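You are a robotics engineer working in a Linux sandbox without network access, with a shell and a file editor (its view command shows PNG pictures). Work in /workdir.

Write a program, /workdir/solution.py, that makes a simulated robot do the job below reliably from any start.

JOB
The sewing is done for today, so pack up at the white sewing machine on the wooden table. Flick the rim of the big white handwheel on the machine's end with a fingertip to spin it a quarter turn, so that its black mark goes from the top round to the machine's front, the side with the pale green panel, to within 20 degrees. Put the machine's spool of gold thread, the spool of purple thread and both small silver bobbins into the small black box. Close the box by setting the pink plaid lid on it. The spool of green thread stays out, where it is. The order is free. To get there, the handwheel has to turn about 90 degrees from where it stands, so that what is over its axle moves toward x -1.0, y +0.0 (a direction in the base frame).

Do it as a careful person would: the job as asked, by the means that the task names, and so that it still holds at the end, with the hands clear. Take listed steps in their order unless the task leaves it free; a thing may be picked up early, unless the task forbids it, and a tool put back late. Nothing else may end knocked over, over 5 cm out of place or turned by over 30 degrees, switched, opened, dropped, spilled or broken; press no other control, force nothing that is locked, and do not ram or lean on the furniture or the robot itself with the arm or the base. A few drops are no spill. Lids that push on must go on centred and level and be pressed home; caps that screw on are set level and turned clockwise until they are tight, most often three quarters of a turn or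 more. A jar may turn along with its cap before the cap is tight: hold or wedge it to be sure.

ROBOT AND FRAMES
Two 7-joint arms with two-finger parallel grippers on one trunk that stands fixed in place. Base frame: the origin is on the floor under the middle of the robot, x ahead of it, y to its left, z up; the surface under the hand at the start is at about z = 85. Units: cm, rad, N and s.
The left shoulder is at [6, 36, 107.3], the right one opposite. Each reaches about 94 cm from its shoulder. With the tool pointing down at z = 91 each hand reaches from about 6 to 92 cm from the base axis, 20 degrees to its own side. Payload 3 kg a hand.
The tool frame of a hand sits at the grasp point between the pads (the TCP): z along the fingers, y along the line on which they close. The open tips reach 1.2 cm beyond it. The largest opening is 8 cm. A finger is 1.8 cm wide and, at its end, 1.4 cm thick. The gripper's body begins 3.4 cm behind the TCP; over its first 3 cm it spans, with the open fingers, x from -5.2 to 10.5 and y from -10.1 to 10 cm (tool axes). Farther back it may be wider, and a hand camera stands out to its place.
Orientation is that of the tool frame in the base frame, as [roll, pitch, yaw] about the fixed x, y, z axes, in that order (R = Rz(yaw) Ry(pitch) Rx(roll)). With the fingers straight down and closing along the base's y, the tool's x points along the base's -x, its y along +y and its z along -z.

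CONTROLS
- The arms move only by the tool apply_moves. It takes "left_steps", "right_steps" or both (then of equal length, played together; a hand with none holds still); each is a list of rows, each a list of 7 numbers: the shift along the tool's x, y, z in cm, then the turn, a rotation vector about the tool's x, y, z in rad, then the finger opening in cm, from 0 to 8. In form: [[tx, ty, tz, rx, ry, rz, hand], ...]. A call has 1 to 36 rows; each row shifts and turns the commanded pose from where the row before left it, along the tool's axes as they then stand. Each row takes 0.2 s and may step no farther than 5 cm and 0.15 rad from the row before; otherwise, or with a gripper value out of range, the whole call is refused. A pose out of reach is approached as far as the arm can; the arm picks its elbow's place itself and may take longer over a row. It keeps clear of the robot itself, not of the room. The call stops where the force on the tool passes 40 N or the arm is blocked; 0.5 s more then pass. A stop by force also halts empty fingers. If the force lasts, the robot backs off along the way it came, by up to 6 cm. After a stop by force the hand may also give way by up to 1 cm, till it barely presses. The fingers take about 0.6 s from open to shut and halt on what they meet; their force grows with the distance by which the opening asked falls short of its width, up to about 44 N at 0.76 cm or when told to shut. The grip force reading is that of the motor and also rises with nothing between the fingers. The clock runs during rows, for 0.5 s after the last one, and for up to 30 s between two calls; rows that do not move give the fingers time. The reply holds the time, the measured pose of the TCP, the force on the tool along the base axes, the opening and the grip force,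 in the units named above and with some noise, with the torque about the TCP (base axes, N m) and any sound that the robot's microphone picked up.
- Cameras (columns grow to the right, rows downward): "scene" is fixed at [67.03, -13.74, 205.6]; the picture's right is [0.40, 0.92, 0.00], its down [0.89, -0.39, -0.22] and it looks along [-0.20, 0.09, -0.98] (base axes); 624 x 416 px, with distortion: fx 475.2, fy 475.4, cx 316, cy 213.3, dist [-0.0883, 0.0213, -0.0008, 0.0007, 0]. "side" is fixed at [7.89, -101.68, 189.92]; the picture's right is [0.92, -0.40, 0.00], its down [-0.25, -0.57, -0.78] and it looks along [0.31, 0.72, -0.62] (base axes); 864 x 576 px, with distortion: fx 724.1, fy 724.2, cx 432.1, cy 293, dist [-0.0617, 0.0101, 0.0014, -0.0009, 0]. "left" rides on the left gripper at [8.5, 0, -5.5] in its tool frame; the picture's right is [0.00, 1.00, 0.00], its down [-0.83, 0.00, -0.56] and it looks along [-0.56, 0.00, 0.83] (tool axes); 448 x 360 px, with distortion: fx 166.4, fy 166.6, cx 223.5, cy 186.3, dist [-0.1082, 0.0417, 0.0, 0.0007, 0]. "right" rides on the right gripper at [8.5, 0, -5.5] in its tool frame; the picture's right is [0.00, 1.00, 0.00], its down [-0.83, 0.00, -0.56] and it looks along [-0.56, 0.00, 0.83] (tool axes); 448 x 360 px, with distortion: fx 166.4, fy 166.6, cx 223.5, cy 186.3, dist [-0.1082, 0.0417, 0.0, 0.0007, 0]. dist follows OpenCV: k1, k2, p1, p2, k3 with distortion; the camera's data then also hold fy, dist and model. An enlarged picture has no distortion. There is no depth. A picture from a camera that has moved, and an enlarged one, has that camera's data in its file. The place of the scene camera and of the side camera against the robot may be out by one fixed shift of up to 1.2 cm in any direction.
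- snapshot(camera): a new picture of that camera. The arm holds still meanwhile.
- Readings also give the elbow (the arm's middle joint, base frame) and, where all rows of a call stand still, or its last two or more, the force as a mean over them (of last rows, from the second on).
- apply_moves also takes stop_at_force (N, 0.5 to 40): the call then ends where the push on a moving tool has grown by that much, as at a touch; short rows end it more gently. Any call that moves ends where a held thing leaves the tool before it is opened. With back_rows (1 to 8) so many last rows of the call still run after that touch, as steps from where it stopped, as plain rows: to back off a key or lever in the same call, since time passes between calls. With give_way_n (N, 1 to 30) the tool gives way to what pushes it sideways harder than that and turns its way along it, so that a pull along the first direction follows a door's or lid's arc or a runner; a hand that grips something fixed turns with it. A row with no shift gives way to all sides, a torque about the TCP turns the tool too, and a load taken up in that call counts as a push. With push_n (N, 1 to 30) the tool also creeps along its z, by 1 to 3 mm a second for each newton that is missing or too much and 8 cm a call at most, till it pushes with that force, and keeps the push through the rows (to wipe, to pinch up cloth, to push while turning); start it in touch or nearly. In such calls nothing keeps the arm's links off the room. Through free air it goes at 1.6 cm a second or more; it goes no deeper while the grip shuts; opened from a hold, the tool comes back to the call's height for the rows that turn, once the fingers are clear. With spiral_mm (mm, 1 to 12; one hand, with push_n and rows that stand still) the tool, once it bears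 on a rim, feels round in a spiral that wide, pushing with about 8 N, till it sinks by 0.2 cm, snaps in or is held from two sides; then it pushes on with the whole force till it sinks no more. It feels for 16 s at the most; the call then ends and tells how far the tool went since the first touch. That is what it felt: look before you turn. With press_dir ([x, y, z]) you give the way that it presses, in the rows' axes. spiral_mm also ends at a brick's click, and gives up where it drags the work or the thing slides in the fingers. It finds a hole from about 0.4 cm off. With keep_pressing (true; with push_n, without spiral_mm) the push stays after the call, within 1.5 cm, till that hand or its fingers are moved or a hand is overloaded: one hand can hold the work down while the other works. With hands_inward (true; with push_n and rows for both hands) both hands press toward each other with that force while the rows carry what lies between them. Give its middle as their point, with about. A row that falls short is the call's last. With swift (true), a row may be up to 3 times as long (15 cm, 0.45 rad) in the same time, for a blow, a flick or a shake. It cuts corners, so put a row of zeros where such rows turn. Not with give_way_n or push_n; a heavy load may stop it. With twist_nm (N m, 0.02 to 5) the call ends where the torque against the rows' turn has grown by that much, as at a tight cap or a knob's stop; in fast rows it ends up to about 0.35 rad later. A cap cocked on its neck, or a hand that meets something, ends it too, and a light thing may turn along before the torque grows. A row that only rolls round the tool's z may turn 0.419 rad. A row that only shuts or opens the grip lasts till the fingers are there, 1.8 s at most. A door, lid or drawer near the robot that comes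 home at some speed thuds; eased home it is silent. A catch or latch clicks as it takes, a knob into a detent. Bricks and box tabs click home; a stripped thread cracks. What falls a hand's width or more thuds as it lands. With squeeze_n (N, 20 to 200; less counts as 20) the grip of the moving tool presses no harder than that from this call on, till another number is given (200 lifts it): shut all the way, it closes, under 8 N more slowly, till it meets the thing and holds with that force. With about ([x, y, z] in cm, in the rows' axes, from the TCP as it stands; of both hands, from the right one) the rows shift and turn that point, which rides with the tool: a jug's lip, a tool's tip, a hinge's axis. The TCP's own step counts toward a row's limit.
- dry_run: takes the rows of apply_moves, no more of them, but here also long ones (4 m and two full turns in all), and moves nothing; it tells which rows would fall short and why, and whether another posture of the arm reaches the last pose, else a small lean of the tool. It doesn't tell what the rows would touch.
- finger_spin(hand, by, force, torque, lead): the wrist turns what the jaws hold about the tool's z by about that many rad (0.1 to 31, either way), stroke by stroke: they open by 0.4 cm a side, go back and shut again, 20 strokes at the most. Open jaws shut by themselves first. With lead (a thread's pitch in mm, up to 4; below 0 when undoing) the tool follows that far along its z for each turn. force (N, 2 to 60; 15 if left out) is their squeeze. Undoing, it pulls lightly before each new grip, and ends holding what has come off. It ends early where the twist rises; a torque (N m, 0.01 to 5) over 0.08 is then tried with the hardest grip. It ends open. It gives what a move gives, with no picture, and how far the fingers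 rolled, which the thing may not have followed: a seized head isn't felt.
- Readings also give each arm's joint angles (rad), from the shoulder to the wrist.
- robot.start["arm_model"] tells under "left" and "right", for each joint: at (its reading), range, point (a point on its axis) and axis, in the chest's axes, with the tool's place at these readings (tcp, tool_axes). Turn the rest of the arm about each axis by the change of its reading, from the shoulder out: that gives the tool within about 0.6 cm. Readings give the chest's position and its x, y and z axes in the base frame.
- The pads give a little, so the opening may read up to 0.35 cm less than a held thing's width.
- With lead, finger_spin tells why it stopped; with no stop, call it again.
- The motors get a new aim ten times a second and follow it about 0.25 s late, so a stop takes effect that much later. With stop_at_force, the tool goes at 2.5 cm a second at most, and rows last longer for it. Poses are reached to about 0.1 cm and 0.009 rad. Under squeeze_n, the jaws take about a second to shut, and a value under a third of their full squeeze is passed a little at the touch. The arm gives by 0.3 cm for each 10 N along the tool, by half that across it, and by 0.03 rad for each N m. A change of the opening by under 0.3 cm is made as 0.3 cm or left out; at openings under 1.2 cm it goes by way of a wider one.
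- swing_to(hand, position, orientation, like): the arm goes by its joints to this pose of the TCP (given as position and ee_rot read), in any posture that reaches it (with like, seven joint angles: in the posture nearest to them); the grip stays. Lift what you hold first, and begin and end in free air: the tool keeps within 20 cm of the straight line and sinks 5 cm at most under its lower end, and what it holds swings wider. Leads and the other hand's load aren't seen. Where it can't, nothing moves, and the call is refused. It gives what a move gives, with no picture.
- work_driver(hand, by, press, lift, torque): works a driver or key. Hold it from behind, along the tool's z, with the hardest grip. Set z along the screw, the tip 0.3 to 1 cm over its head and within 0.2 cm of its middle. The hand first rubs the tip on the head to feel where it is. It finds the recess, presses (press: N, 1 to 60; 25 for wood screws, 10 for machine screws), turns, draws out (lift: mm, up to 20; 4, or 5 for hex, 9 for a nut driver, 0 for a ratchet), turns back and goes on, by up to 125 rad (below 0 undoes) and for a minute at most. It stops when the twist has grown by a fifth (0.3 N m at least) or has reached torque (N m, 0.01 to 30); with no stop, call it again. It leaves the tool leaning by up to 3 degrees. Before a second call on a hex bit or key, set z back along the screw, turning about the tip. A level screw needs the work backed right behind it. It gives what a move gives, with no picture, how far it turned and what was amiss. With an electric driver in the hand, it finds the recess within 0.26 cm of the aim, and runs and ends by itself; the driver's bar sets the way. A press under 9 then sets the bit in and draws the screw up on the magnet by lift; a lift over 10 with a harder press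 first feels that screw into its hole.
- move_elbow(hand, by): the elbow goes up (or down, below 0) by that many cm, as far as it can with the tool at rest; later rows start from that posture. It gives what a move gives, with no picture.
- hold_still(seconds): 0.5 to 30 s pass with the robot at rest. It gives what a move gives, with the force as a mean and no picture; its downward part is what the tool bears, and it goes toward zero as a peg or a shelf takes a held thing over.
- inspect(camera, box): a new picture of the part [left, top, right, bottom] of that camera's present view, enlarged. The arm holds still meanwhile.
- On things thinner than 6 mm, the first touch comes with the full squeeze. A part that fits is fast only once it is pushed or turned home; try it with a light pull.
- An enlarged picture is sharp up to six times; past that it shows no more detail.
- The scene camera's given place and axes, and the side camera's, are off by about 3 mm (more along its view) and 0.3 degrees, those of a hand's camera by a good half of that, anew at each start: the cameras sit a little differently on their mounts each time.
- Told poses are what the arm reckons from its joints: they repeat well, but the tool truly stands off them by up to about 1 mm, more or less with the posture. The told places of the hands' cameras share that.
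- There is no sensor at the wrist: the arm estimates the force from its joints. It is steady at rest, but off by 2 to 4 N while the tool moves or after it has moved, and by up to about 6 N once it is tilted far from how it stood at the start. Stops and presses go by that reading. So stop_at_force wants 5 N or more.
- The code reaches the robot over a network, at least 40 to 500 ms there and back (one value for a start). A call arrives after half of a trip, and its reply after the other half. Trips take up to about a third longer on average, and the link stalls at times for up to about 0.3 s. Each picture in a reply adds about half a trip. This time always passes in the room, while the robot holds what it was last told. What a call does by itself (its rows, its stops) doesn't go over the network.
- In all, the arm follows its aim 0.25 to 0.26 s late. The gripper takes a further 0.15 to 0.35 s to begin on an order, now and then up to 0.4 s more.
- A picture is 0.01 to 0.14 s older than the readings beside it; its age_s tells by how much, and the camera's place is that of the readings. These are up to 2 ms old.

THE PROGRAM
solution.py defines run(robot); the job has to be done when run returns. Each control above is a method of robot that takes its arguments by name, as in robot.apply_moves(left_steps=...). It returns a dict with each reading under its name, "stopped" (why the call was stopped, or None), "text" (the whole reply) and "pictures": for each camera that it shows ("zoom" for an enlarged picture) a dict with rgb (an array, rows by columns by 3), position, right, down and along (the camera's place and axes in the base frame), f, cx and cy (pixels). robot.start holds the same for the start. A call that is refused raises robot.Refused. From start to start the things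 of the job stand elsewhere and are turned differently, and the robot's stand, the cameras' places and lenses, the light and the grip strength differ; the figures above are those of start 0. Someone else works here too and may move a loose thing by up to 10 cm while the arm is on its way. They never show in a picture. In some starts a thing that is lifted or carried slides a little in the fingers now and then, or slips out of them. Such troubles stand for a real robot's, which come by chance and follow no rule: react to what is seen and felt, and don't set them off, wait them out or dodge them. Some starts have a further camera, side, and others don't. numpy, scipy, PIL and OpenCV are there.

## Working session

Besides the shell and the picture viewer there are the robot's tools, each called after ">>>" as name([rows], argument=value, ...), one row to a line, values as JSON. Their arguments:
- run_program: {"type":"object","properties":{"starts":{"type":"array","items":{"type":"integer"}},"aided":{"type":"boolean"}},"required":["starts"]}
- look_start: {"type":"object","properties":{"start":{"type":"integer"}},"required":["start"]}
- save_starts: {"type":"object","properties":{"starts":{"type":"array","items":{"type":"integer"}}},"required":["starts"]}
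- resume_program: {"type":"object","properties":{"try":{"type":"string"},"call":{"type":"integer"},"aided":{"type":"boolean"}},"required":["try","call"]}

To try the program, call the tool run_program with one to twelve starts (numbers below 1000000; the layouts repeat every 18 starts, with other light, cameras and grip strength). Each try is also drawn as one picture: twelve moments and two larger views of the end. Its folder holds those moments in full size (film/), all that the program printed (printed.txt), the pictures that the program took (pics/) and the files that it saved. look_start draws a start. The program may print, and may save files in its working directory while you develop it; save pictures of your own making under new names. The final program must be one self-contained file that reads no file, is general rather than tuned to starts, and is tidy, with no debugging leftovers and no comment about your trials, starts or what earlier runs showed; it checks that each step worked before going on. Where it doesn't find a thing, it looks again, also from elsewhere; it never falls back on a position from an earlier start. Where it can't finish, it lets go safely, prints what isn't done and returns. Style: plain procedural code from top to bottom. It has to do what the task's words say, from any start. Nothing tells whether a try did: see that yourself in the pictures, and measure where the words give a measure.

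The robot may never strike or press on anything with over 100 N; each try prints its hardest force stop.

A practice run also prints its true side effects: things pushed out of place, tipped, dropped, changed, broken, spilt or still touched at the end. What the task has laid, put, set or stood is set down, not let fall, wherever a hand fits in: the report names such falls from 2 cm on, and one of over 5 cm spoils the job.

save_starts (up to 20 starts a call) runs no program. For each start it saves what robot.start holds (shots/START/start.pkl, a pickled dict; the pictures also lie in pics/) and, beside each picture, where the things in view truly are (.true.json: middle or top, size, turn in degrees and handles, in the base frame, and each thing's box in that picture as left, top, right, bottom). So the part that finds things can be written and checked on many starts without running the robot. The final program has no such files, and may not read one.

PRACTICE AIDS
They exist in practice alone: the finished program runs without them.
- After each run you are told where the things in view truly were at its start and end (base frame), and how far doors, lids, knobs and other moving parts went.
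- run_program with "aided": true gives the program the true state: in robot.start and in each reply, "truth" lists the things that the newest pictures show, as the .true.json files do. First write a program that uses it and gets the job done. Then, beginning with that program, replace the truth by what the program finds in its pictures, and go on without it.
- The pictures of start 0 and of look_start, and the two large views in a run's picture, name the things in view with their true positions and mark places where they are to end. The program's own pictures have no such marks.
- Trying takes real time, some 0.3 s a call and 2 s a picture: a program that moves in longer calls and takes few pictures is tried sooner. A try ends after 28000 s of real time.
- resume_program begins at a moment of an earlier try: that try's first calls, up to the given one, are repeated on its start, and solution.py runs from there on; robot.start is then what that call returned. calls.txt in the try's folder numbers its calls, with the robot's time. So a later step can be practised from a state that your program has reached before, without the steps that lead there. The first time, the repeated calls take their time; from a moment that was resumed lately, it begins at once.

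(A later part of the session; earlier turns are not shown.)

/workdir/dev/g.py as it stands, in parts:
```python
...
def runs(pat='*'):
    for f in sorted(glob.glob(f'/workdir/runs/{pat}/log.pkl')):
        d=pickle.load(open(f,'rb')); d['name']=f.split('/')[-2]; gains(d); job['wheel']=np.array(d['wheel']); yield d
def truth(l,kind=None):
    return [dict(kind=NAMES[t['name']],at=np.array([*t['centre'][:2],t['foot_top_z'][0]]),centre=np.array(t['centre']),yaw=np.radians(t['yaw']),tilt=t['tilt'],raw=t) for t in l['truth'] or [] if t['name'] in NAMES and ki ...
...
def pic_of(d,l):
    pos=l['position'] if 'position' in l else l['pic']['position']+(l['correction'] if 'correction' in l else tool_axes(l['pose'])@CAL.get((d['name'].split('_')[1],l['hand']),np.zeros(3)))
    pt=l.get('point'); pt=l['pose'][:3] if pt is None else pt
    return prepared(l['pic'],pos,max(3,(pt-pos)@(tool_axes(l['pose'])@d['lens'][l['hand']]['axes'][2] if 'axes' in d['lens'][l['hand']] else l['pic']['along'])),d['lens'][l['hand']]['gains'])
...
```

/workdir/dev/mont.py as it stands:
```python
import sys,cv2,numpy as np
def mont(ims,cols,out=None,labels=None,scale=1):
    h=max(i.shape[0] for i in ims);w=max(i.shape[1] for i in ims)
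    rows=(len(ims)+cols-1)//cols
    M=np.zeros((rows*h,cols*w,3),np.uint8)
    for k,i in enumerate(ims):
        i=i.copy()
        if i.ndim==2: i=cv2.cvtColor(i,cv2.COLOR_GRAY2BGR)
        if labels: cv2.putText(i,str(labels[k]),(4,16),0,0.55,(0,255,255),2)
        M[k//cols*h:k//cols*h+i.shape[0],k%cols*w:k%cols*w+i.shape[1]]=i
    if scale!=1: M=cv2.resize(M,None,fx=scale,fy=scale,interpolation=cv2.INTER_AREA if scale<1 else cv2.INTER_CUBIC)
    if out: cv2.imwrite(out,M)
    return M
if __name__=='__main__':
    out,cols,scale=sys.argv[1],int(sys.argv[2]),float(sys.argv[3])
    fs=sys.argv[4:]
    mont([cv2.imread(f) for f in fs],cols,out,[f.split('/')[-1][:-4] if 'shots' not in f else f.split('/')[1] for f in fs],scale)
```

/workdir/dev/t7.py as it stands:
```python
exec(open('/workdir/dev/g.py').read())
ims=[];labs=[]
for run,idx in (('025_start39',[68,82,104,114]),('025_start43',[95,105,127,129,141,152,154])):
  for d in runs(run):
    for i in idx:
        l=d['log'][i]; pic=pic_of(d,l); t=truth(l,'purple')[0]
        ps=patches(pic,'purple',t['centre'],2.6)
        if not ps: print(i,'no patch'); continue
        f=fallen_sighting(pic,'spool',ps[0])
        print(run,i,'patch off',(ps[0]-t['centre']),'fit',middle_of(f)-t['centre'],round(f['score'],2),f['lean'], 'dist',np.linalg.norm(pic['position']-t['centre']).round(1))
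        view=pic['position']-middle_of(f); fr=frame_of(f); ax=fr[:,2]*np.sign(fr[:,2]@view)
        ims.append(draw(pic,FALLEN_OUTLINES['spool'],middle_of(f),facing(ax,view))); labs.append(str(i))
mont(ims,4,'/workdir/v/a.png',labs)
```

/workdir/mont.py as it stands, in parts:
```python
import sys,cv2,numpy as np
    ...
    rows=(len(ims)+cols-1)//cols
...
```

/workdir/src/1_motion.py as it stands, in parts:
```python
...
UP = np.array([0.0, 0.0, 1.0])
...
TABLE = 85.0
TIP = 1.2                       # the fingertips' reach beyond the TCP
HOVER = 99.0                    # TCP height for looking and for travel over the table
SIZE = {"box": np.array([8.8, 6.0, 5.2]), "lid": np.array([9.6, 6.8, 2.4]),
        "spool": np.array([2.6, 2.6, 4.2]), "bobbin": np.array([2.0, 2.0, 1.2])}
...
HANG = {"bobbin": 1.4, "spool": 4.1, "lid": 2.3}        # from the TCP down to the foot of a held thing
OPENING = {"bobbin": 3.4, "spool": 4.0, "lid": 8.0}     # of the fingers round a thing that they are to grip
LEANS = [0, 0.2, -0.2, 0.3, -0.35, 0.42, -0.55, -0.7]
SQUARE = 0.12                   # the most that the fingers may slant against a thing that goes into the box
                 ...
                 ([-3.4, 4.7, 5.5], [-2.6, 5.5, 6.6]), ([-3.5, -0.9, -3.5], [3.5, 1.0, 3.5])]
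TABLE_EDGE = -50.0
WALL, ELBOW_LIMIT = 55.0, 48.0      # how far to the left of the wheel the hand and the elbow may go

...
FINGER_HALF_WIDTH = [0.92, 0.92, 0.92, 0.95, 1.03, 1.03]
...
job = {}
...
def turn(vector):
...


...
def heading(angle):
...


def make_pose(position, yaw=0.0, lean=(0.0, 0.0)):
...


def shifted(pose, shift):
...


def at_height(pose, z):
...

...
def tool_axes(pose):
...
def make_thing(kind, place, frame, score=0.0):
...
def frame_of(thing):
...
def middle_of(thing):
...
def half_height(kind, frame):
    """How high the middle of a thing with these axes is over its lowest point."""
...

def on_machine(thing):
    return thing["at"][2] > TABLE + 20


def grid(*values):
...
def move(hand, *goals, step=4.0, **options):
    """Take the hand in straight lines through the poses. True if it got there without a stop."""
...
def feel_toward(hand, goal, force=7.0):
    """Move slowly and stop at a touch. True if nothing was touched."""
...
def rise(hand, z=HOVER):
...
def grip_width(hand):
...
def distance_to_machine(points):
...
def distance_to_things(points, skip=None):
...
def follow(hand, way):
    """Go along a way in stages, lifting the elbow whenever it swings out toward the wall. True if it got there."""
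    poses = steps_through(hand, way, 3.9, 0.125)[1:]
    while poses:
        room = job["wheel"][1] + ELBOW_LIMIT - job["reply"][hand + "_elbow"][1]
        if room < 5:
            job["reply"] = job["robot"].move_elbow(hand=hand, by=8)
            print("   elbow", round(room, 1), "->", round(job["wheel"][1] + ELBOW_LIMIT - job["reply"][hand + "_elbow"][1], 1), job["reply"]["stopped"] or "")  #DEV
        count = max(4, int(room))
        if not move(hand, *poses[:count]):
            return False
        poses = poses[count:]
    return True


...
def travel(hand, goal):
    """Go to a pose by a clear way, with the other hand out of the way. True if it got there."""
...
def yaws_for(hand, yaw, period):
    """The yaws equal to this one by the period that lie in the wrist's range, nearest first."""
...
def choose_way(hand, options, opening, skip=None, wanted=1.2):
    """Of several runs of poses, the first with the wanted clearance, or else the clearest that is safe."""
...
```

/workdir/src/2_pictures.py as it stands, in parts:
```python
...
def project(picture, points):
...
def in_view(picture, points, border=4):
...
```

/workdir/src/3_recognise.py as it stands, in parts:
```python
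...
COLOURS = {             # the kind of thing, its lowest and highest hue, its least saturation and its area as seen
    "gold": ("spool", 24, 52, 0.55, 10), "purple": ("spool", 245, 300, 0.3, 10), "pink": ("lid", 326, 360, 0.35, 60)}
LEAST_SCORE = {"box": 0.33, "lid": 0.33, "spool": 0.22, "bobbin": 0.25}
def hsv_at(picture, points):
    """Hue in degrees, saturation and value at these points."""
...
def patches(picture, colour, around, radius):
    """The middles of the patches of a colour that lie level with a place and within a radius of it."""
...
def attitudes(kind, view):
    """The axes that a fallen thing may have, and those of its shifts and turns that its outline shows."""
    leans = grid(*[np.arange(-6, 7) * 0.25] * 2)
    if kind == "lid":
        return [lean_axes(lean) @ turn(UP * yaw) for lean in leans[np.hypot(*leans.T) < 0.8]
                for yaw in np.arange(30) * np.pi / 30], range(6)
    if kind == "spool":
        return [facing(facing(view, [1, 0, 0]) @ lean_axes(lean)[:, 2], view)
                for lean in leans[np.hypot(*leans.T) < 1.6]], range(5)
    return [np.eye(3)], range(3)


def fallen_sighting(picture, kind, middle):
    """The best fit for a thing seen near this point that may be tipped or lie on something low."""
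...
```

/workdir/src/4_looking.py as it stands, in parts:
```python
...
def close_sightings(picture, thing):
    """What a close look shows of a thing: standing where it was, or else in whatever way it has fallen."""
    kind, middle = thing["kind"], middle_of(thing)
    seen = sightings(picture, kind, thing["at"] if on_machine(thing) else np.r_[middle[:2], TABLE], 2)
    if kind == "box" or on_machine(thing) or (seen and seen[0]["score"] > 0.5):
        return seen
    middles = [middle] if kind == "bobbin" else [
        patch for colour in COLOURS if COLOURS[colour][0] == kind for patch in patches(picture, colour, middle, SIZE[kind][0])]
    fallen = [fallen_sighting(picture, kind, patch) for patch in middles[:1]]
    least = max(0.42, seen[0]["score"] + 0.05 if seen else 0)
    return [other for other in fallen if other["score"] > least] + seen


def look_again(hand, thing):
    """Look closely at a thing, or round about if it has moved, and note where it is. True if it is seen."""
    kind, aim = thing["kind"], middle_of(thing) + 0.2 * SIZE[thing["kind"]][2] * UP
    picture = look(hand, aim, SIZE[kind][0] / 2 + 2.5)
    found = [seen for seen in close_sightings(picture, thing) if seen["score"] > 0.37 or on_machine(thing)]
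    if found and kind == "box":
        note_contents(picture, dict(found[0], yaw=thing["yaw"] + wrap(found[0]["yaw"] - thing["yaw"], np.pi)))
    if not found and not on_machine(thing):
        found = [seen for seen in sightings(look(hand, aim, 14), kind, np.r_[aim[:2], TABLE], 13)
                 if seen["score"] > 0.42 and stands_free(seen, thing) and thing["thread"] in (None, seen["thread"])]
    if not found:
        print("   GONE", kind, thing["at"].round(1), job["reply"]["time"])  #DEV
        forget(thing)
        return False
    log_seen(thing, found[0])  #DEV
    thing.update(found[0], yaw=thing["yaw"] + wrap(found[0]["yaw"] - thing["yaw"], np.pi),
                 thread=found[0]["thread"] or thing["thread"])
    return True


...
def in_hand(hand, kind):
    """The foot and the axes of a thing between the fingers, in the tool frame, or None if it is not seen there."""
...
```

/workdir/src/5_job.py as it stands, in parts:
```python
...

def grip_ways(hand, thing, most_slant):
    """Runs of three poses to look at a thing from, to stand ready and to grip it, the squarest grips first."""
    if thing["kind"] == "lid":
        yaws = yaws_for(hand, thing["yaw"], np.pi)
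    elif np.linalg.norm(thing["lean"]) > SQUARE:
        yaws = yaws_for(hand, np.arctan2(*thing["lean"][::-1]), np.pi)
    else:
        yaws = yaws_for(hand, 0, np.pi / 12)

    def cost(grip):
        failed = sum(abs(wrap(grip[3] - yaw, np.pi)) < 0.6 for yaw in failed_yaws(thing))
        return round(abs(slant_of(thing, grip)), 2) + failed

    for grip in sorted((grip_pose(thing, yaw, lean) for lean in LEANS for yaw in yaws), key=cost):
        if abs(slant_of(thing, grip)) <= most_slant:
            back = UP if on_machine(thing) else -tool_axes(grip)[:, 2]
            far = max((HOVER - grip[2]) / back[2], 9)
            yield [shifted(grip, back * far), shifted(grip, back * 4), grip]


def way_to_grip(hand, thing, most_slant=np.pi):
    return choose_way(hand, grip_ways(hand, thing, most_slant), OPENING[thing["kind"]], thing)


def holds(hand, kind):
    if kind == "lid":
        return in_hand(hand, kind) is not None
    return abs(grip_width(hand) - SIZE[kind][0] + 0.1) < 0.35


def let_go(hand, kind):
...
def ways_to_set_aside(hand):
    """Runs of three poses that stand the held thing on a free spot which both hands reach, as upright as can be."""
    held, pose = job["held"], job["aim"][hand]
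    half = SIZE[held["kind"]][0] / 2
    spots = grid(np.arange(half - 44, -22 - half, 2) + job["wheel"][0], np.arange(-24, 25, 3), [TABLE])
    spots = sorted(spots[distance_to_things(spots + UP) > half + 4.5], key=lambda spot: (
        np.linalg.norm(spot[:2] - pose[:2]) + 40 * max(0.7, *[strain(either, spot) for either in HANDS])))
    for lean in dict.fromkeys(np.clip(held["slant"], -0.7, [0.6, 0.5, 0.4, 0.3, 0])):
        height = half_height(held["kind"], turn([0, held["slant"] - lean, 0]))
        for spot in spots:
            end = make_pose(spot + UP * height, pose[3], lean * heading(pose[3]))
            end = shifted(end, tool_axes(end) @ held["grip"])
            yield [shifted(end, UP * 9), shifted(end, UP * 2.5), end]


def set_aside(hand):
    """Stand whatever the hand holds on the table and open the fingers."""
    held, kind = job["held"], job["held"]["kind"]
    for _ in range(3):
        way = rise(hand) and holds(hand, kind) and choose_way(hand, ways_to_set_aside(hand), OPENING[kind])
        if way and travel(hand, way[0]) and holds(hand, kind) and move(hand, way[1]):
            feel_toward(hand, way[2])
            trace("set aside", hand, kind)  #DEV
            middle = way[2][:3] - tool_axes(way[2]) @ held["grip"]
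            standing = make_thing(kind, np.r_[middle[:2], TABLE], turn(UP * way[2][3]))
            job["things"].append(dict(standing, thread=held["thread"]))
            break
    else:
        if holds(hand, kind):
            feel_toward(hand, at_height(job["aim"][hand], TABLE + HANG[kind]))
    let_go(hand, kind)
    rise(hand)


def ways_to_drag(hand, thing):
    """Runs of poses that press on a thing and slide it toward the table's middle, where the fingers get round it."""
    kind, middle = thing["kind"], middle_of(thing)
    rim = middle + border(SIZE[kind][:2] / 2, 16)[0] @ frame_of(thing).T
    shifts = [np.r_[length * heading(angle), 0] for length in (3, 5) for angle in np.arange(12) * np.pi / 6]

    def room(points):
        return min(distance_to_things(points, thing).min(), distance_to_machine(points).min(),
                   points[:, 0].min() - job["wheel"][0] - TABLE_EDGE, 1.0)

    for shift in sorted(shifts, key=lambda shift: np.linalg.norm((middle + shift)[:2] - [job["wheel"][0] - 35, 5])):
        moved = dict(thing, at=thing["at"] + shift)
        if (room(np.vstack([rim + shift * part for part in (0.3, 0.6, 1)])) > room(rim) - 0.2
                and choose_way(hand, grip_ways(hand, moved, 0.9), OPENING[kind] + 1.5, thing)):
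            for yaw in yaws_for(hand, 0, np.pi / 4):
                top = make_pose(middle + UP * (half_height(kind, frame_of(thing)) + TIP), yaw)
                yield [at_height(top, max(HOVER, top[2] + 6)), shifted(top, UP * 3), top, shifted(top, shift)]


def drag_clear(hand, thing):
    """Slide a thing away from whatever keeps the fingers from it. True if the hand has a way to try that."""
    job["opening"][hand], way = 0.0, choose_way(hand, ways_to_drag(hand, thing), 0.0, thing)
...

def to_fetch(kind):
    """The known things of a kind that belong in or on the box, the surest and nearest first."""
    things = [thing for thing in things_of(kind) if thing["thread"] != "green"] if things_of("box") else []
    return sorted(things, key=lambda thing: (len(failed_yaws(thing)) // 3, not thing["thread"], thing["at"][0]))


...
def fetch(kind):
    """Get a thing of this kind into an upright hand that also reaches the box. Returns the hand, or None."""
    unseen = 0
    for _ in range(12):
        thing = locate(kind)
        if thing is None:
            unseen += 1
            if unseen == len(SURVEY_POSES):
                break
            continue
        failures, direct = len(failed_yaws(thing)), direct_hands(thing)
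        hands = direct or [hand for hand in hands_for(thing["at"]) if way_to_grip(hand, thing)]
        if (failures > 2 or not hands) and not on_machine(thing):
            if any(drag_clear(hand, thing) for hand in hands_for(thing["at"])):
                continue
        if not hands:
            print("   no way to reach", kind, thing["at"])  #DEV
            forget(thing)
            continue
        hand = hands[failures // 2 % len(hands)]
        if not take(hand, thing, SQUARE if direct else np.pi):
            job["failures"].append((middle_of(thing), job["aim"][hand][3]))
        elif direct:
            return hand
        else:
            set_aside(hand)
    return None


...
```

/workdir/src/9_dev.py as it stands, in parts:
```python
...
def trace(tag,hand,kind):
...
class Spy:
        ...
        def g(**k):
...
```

View /workdir/v/a.png

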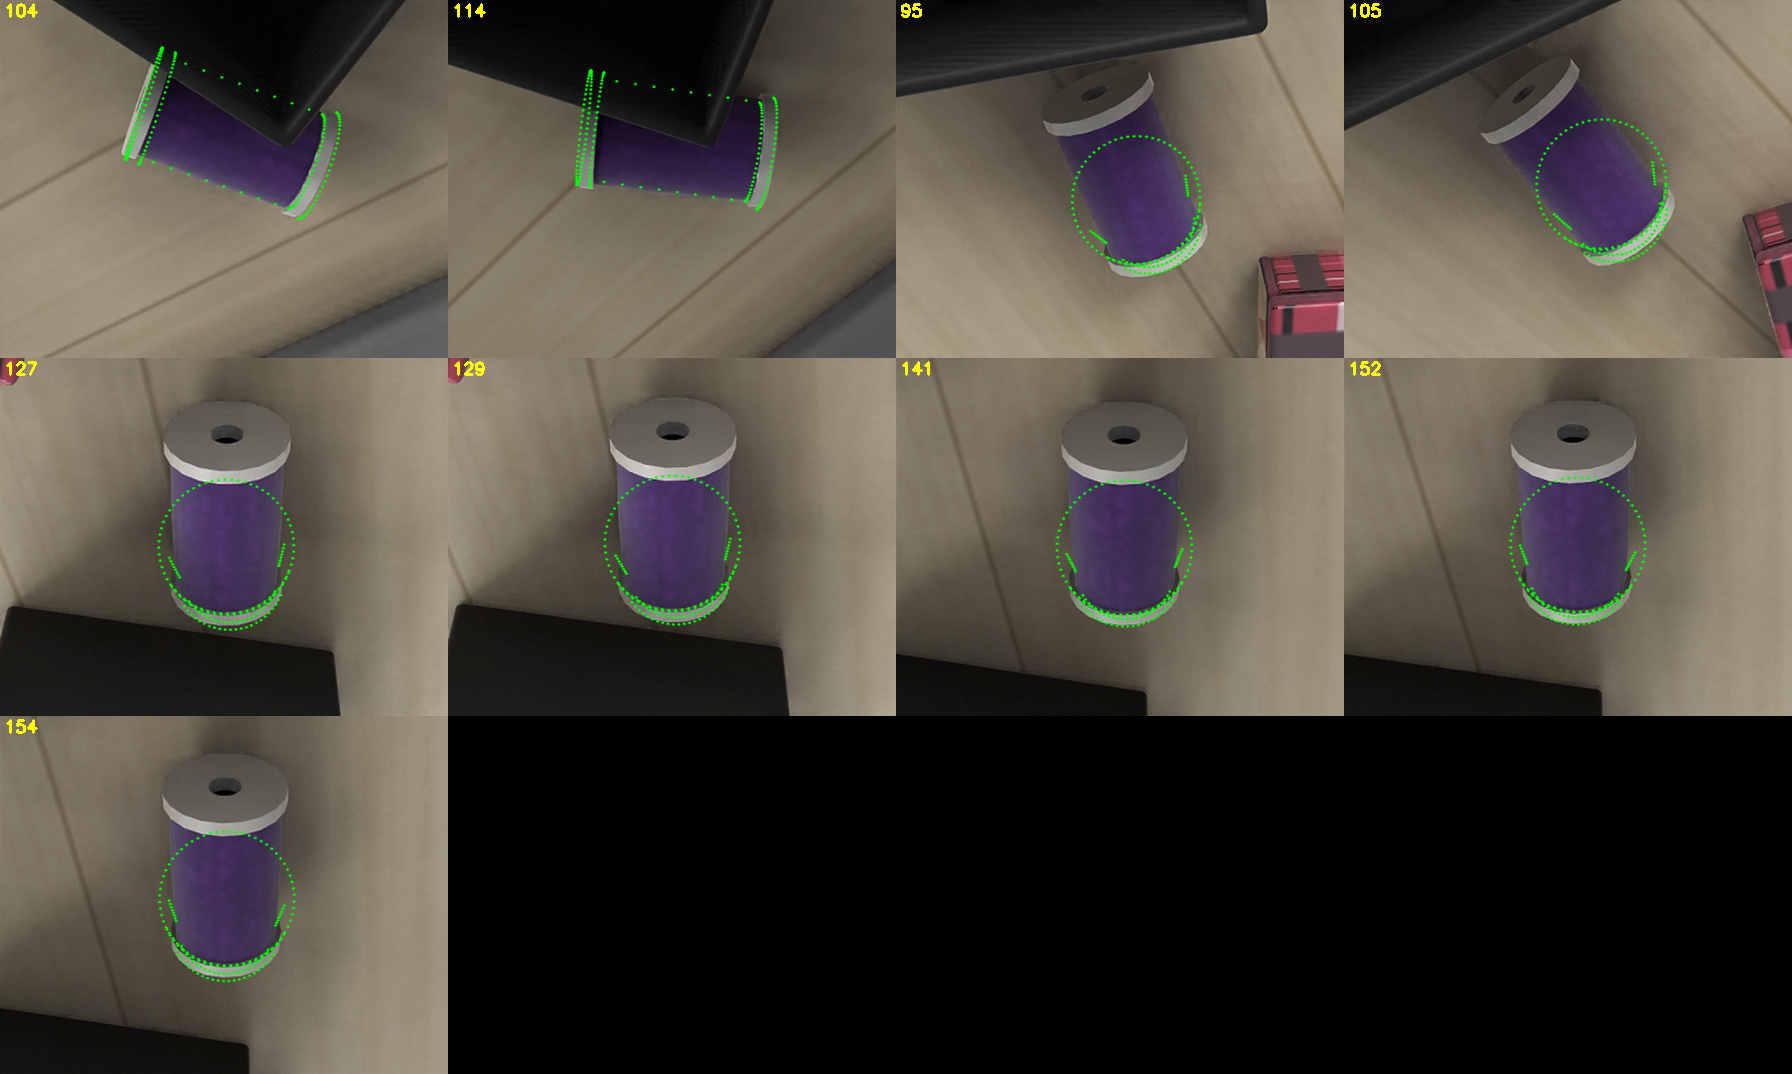

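```bash
cd /workdir && python - <<'E'
import re
p='src/3_recognise.py'; s=open(p).read()
s=s.replace("""                for lean in leans[np.hypot(*leans.T) < 1.6]], range(5)""","""                for lean in leans[np.abs(np.hypot(*leans.T) - 1.05) < 0.55]], range(5)""")
open(p,'w').write(s)
E
cat > dev/t8.py <<'E'
exec(open('/workdir/dev/g.py').read())
for d in runs('025_start39'):
    for i in (68,82,67,65):
        l=d['log'][i]; pic=pic_of(d,l); t=truth(l,'purple')[0]
        hsv=cv2.cvtColor(pic['rgb'],cv2.COLOR_RGB2HSV)
        print(i,[hsv[y,x] for y,x in((170,228),(190,228),(210,228),(190,195),(190,260))], np.linalg.norm(pic['position']-t['centre']))
        steps=np.arange(-2.6,2.6,.3); pl=t['centre']+grid(steps,steps,[0]); h,s,v=hsv_at(pic,pl); print(((h>245)&(h<300)&(s>.3)).sum()*.09,((h>245)&(h<310)&(s>.2)).sum()*.09)
E
python dev/t8.py; python dev/t7.py
```

```text
68 [array([260.04,   0.33,   0.27], dtype=float32), array([261.74,   0.32,   0.29], dtype=float32), array([264.44,   0.25,   0.31], dtype=float32), array([259.93,   0.23,   0.28], dtype=float32), array([264.77,   0.25,   0.38], dtype=float32)] 13.730996676139206
2.07 5.49
82 [array([263.73,   0.36,   0.23], dtype=float32), array([269.23,   0.37,   0.25], dtype=float32), array([263.81,   0.28,   0.27], dtype=float32), array([267.25,   0.27,   0.25], dtype=float32), array([264.4 ,   0.24,   0.35], dtype=float32)] 13.737845854014429
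2.25 5.3999999999999995
67 [array([272.07,   0.49,   0.26], dtype=float32), array([268.48,   0.47,   0.27], dtype=float32), array([264.6 ,   0.45,   0.3 ], dtype=float32), array([268.22,   0.43,   0.23], dtype=float32), array([264.69,   0.35,   0.35], dtype=float32)] 21.30423209189516
6.3 7.83
65 [array([266.53,   0.52,   0.27], dtype=float32), array([267.3 ,   0.5 ,   0.25], dtype=float32), array([268.36,   0.48,   0.24], dtype=float32), array([266.09,   0.43,   0.23], dtype=float32), array([264.49,   0.45,   0.31], dtype=float32)] 12.739290539267115
7.92 8.91
68 no patch
82 no patch
025_start39 104 patch off [ 0.41 -0.15  0.  ] fit [ 0.16 -0.02  0.  ] 0.4 [-1.22 -0.99] dist 20.1
025_start39 114 patch off [ 0.4  -0.14  0.  ] fit [-0.01 -0.08  0.  ] 0.4 [1.27 0.92] dist 20.2
025_start43 95 patch off [0.2  0.49 0.  ] fit [ 0.04 -0.17  0.  ] 0.55 [0.28 1.55] dist 20.8
025_start43 105 patch off [0.16 0.35 0.  ] fit [ 0.07 -0.05  0.  ] 0.59 [-0.27 -1.55] dist 20.7
025_start43 127 patch off [-0.14 -0.83  0.  ] fit [0.05 0.06 0.  ] 0.59 [0.24 1.55] dist 21.1
025_start43 129 patch off [-0.12 -0.84  0.  ] fit [0.08 0.08 0.  ] 0.6 [-0.25 -1.55] dist 21.1
025_start43 141 patch off [-0.16 -0.88  0.  ] fit [-0.03  0.1   0.  ] 0.59 [0.21 1.56] dist 21.2
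025_start43 152 patch off [-0.11 -0.81  0.  ] fit [0.   0.12 0.  ] 0.59 [0.2  1.56] dist 21.1
025_start43 154 patch off [-0.08 -0.77  0.  ] fit [-0.    0.14  0.  ] 0.59 [0.21 1.56] dist 21.2
```

```bash
cd /workdir && python - <<'E'
p='src/3_recognise.py'; s=open(p).read()
s=s.replace('''"purple": ("spool", 245, 300, 0.3, 10)''','''"purple": ("spool", 245, 300, 0.2, 10)''')
open(p,'w').write(s)

p='src/4_looking.py'; s=open(p).read()
a=s.index('    middles = [middle] if kind == "bobbin" else ['); b=s.index('def look_again')
s=s[:a]+'''    coloured = [patch for colour in COLOURS if COLOURS[colour][0] == kind
                for patch in patches(picture, colour, middle, SIZE[kind][0])]
    fallen = fallen_sighting(picture, kind, coloured[0] if coloured else middle)
    least = max(0.37 if coloured else 0.42, seen[0]["score"] + 0.05 if seen else 0)
    return [fallen] if fallen["score"] > least else seen


'''+s[b:]
open(p,'w').write(s)

p='src/1_motion.py'; s=open(p).read()
s=s.replace("TABLE_EDGE = -50.0\n","TABLE_EDGE, BOARD_EDGE = -50.0, -21.0       # the table is free between these\n")
s=s.replace('''def on_machine(thing):''','''def is_tipped(thing):
    return np.linalg.norm(thing["lean"]) > SQUARE


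def on_machine(thing):''')
s=s.replace("move_elbow(hand=hand, by=8)","move_elbow(hand=hand, by=12)").replace("count = max(4, int(room))","count = max(3, int(room / 1.4))")
s=s.replace('''            print("   elbow", round(room, 1), "->",''','''            if room < 1: print("   elbow", round(room, 1), "->",''')
open(p,'w').write(s)

p='src/5_job.py'; s=open(p).read()
a=s.index('def grip_ways'); b=s.index('    def cost(grip)')
s=s[:a]+'''def grip_yaws(hand, thing):
    """The yaws in which the fingers close across a thing."""
    if thing["kind"] == "lid":
        return yaws_for(hand, thing["yaw"], np.pi)
    if is_tipped(thing):
        return yaws_for(hand, np.arctan2(*thing["lean"][::-1]), np.pi)
    return yaws_for(hand, 0, np.pi / 12)


def grip_ways(hand, thing, most_slant):
    """Runs of three poses to look at a thing from, to stand ready and to grip it, the squarest grips first."""
'''+s[b:]
s=s.replace("for lean in LEANS for yaw in yaws), key=cost)","for lean in LEANS for yaw in grip_yaws(hand, thing)), key=cost)")
s=s.replace('''    return choose_way(hand, grip_ways(hand, thing, most_slant), OPENING[thing["kind"]], thing)
''','''    wanted = 0.4 if is_tipped(thing) else 1.2
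    return choose_way(hand, grip_ways(hand, thing, most_slant), OPENING[thing["kind"]], thing, wanted)
''')
s=s.replace('''        return in_hand(hand, kind) is not None
''','''        return grip_width(hand) > 6 and in_hand(hand, kind) is not None
''')
a=s.index('def set_aside'); b=s.index('def to_fetch')
s=s[:a]+'''def set_aside(hand):
    """Stand whatever the hand holds on the table and open the fingers."""
    held, kind = job["held"], job["held"]["kind"]
    for _ in range(3):
        rise(hand)
        if not holds(hand, kind):
            break
        way = choose_way(hand, ways_to_set_aside(hand), OPENING[kind])
        if way and travel(hand, way[0]) and holds(hand, kind) and move(hand, way[1]):
            feel_toward(hand, way[2])
            trace("set aside", hand, kind)  #DEV
            middle = way[2][:3] - tool_axes(way[2]) @ held["grip"]
            standing = make_thing(kind, np.r_[middle[:2], TABLE], turn(UP * way[2][3]))
            job["things"].append(dict(standing, thread=held["thread"]))
            break
    else:
        if holds(hand, kind):
            feel_toward(hand, at_height(job["aim"][hand], TABLE + HANG[kind]))
    let_go(hand, kind)
    rise(hand)


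def ways_to_push(hand, thing):
    """Runs of poses in which the shut fingers push a thing to where they can get round it, the shortest first."""
    kind, middle, frame = thing["kind"], middle_of(thing), frame_of(thing)
    corners = (grid(*[[-0.5, 0, 0.5]] * 3) * SIZE[kind]) @ frame.T
    sink = max(half_height(kind, frame) - 1.15, 0.1)

    def room(shifts):
        points = np.vstack([middle + corners + shift for shift in shifts])
        ahead = points[:, 0] - job["wheel"][0]
        return min(distance_to_things(points, thing).min(), distance_to_machine(points).min(),
                   ahead.min() - TABLE_EDGE, BOARD_EDGE - ahead.max(), 0.6)

    for length in (3, 5, 7, 9, 11):
        for yaw, sign in grid(grip_yaws(hand, thing)[:12], [1, -1]):
            along = sign * np.r_[heading(yaw), 0]
            moved = dict(thing, at=thing["at"] + along * length)
            if (room(np.outer(np.arange(1, length + 1), along)) > room([0]) - 0.3
                    and choose_way(hand, grip_ways(hand, moved, 0.9), OPENING[kind] + 1.5, thing, 0.2)):
                behind = middle - along * ((corners @ along).max() + FINGER_HALF_WIDTH[0]) + UP * (TIP - sink)
                start = make_pose(behind - 0.8 * along, yaw)
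                yield [at_height(start, HOVER), shifted(start, 4.5 * UP), start,
                       *[make_pose(behind + along * part, yaw) for part in (length / 2, length)]]


def push_clear(hand, thing):
    """Push a thing away from whatever keeps the fingers from it. True if the hand has a way to try that."""
    way = choose_way(hand, ways_to_push(hand, thing), 0.0, thing, 0.3)
    job["opening"][hand] = 0.0
    if way is None or not travel(hand, way[0]):
        return False
    if move(hand, way[1]) and feel_toward(hand, way[2]):
        feel_toward(hand, way[-1])
        trace("pushed", hand, thing["kind"])  #DEV
        along = (way[-1] - way[2])[:3] / np.linalg.norm((way[-1] - way[2])[:3])
        thing["at"] = thing["at"] + along * max((job["aim"][hand] - way[2])[:3] @ along - 0.8, 0)
        move(hand, shifted(job["aim"][hand], -0.5 * along))
    job["failures"] = []
    rise(hand)
    return True


'''+s[b:]
s=s.replace("any(drag_clear(hand, thing)","any(push_clear(hand, thing)")
s=s.replace("np.arange(half - 44, -22 - half, 2) + job","np.arange(TABLE_EDGE + 6 + half, BOARD_EDGE - half, 2) + job")
open(p,'w').write(s)
E
./build.sh; timeout 500 python dev/e_fall.py '02[345]*' odd | tail -20
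```

```text
1489 solution.py
MISS 023_start1 43 bobbin 54
MISS 023_start1 89 bobbin 54
MISS 023_start1 99 bobbin 54
BAD 023_start1 117 bobbin None tilt 0/54 err 0.65 score 0.38
BAD 023_start1 118 bobbin None tilt 0/54 err 0.70 score 0.38
MISS 023_start1 119 bobbin 54
MISS 023_start1 129 bobbin 54
BAD 023_start1 147 bobbin None tilt 0/54 err 0.65 score 0.37
BAD 023_start1 148 bobbin None tilt 0/54 err 0.72 score 0.39
BAD 025_start43 47 bobbin None tilt 0/3 err 0.44 score 0.56
('bobbin', True) 6 median [ 0.65 54.    0.39  0.75] max [ 0.72 54.    0.56  1.26] min [0.08 3.   0.37 0.67]
('spool', True) 69 median [0.08 0.   0.58 2.08] max [0.29 1.   0.66 3.73] min [0.   0.   0.4  1.53]
```

```bash
cd /workdir && cat > dev/t9.py <<'E'
exec(open('/workdir/dev/g.py').read())
ims=[];labs=[]
for d in runs('02[345]*'):
    n=0
    for i,l in enumerate(d['log']):
        for t in truth(l,'bobbin'):
            if 20<t['tilt']<160 and t['centre'][2]<88 and np.linalg.norm(l['pose'][:3]-t['centre'])>3:
                pic=pic_of(d,l)
                if not in_view(pic,t['centre'],15): continue
                u=project(pic,t['centre']); sc=pic['f']/np.linalg.norm(pic['position']-t['centre'])
                r=4*sc; M=np.float32([[100/r,0,100-u[0]*100/r],[0,100/r,100-u[1]*100/r]])
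                im=cv2.warpAffine((pic['rgb'][:,:,::-1]*255).astype(np.uint8),M,(200,200),flags=cv2.INTER_CUBIC)
                n+=1
                if n<9: ims.append(im); labs.append('%s %d %s'%(d['name'][:3]+d['name'][9:],i,t['tilt']))
    if n: print(d['name'],n)
for im,l in zip(ims,labs): cv2.putText(im,l,(2,12),0,0.45,(0,255,255),1)
while len(ims)%8: ims.append(ims[0]*0)
cv2.imwrite('v/a.png',np.vstack([np.hstack(ims[i:i+8]) for i in range(0,len(ims),8)]))
E
python dev/t9.py
```

```text
023_start1 45
025_start36 40
```

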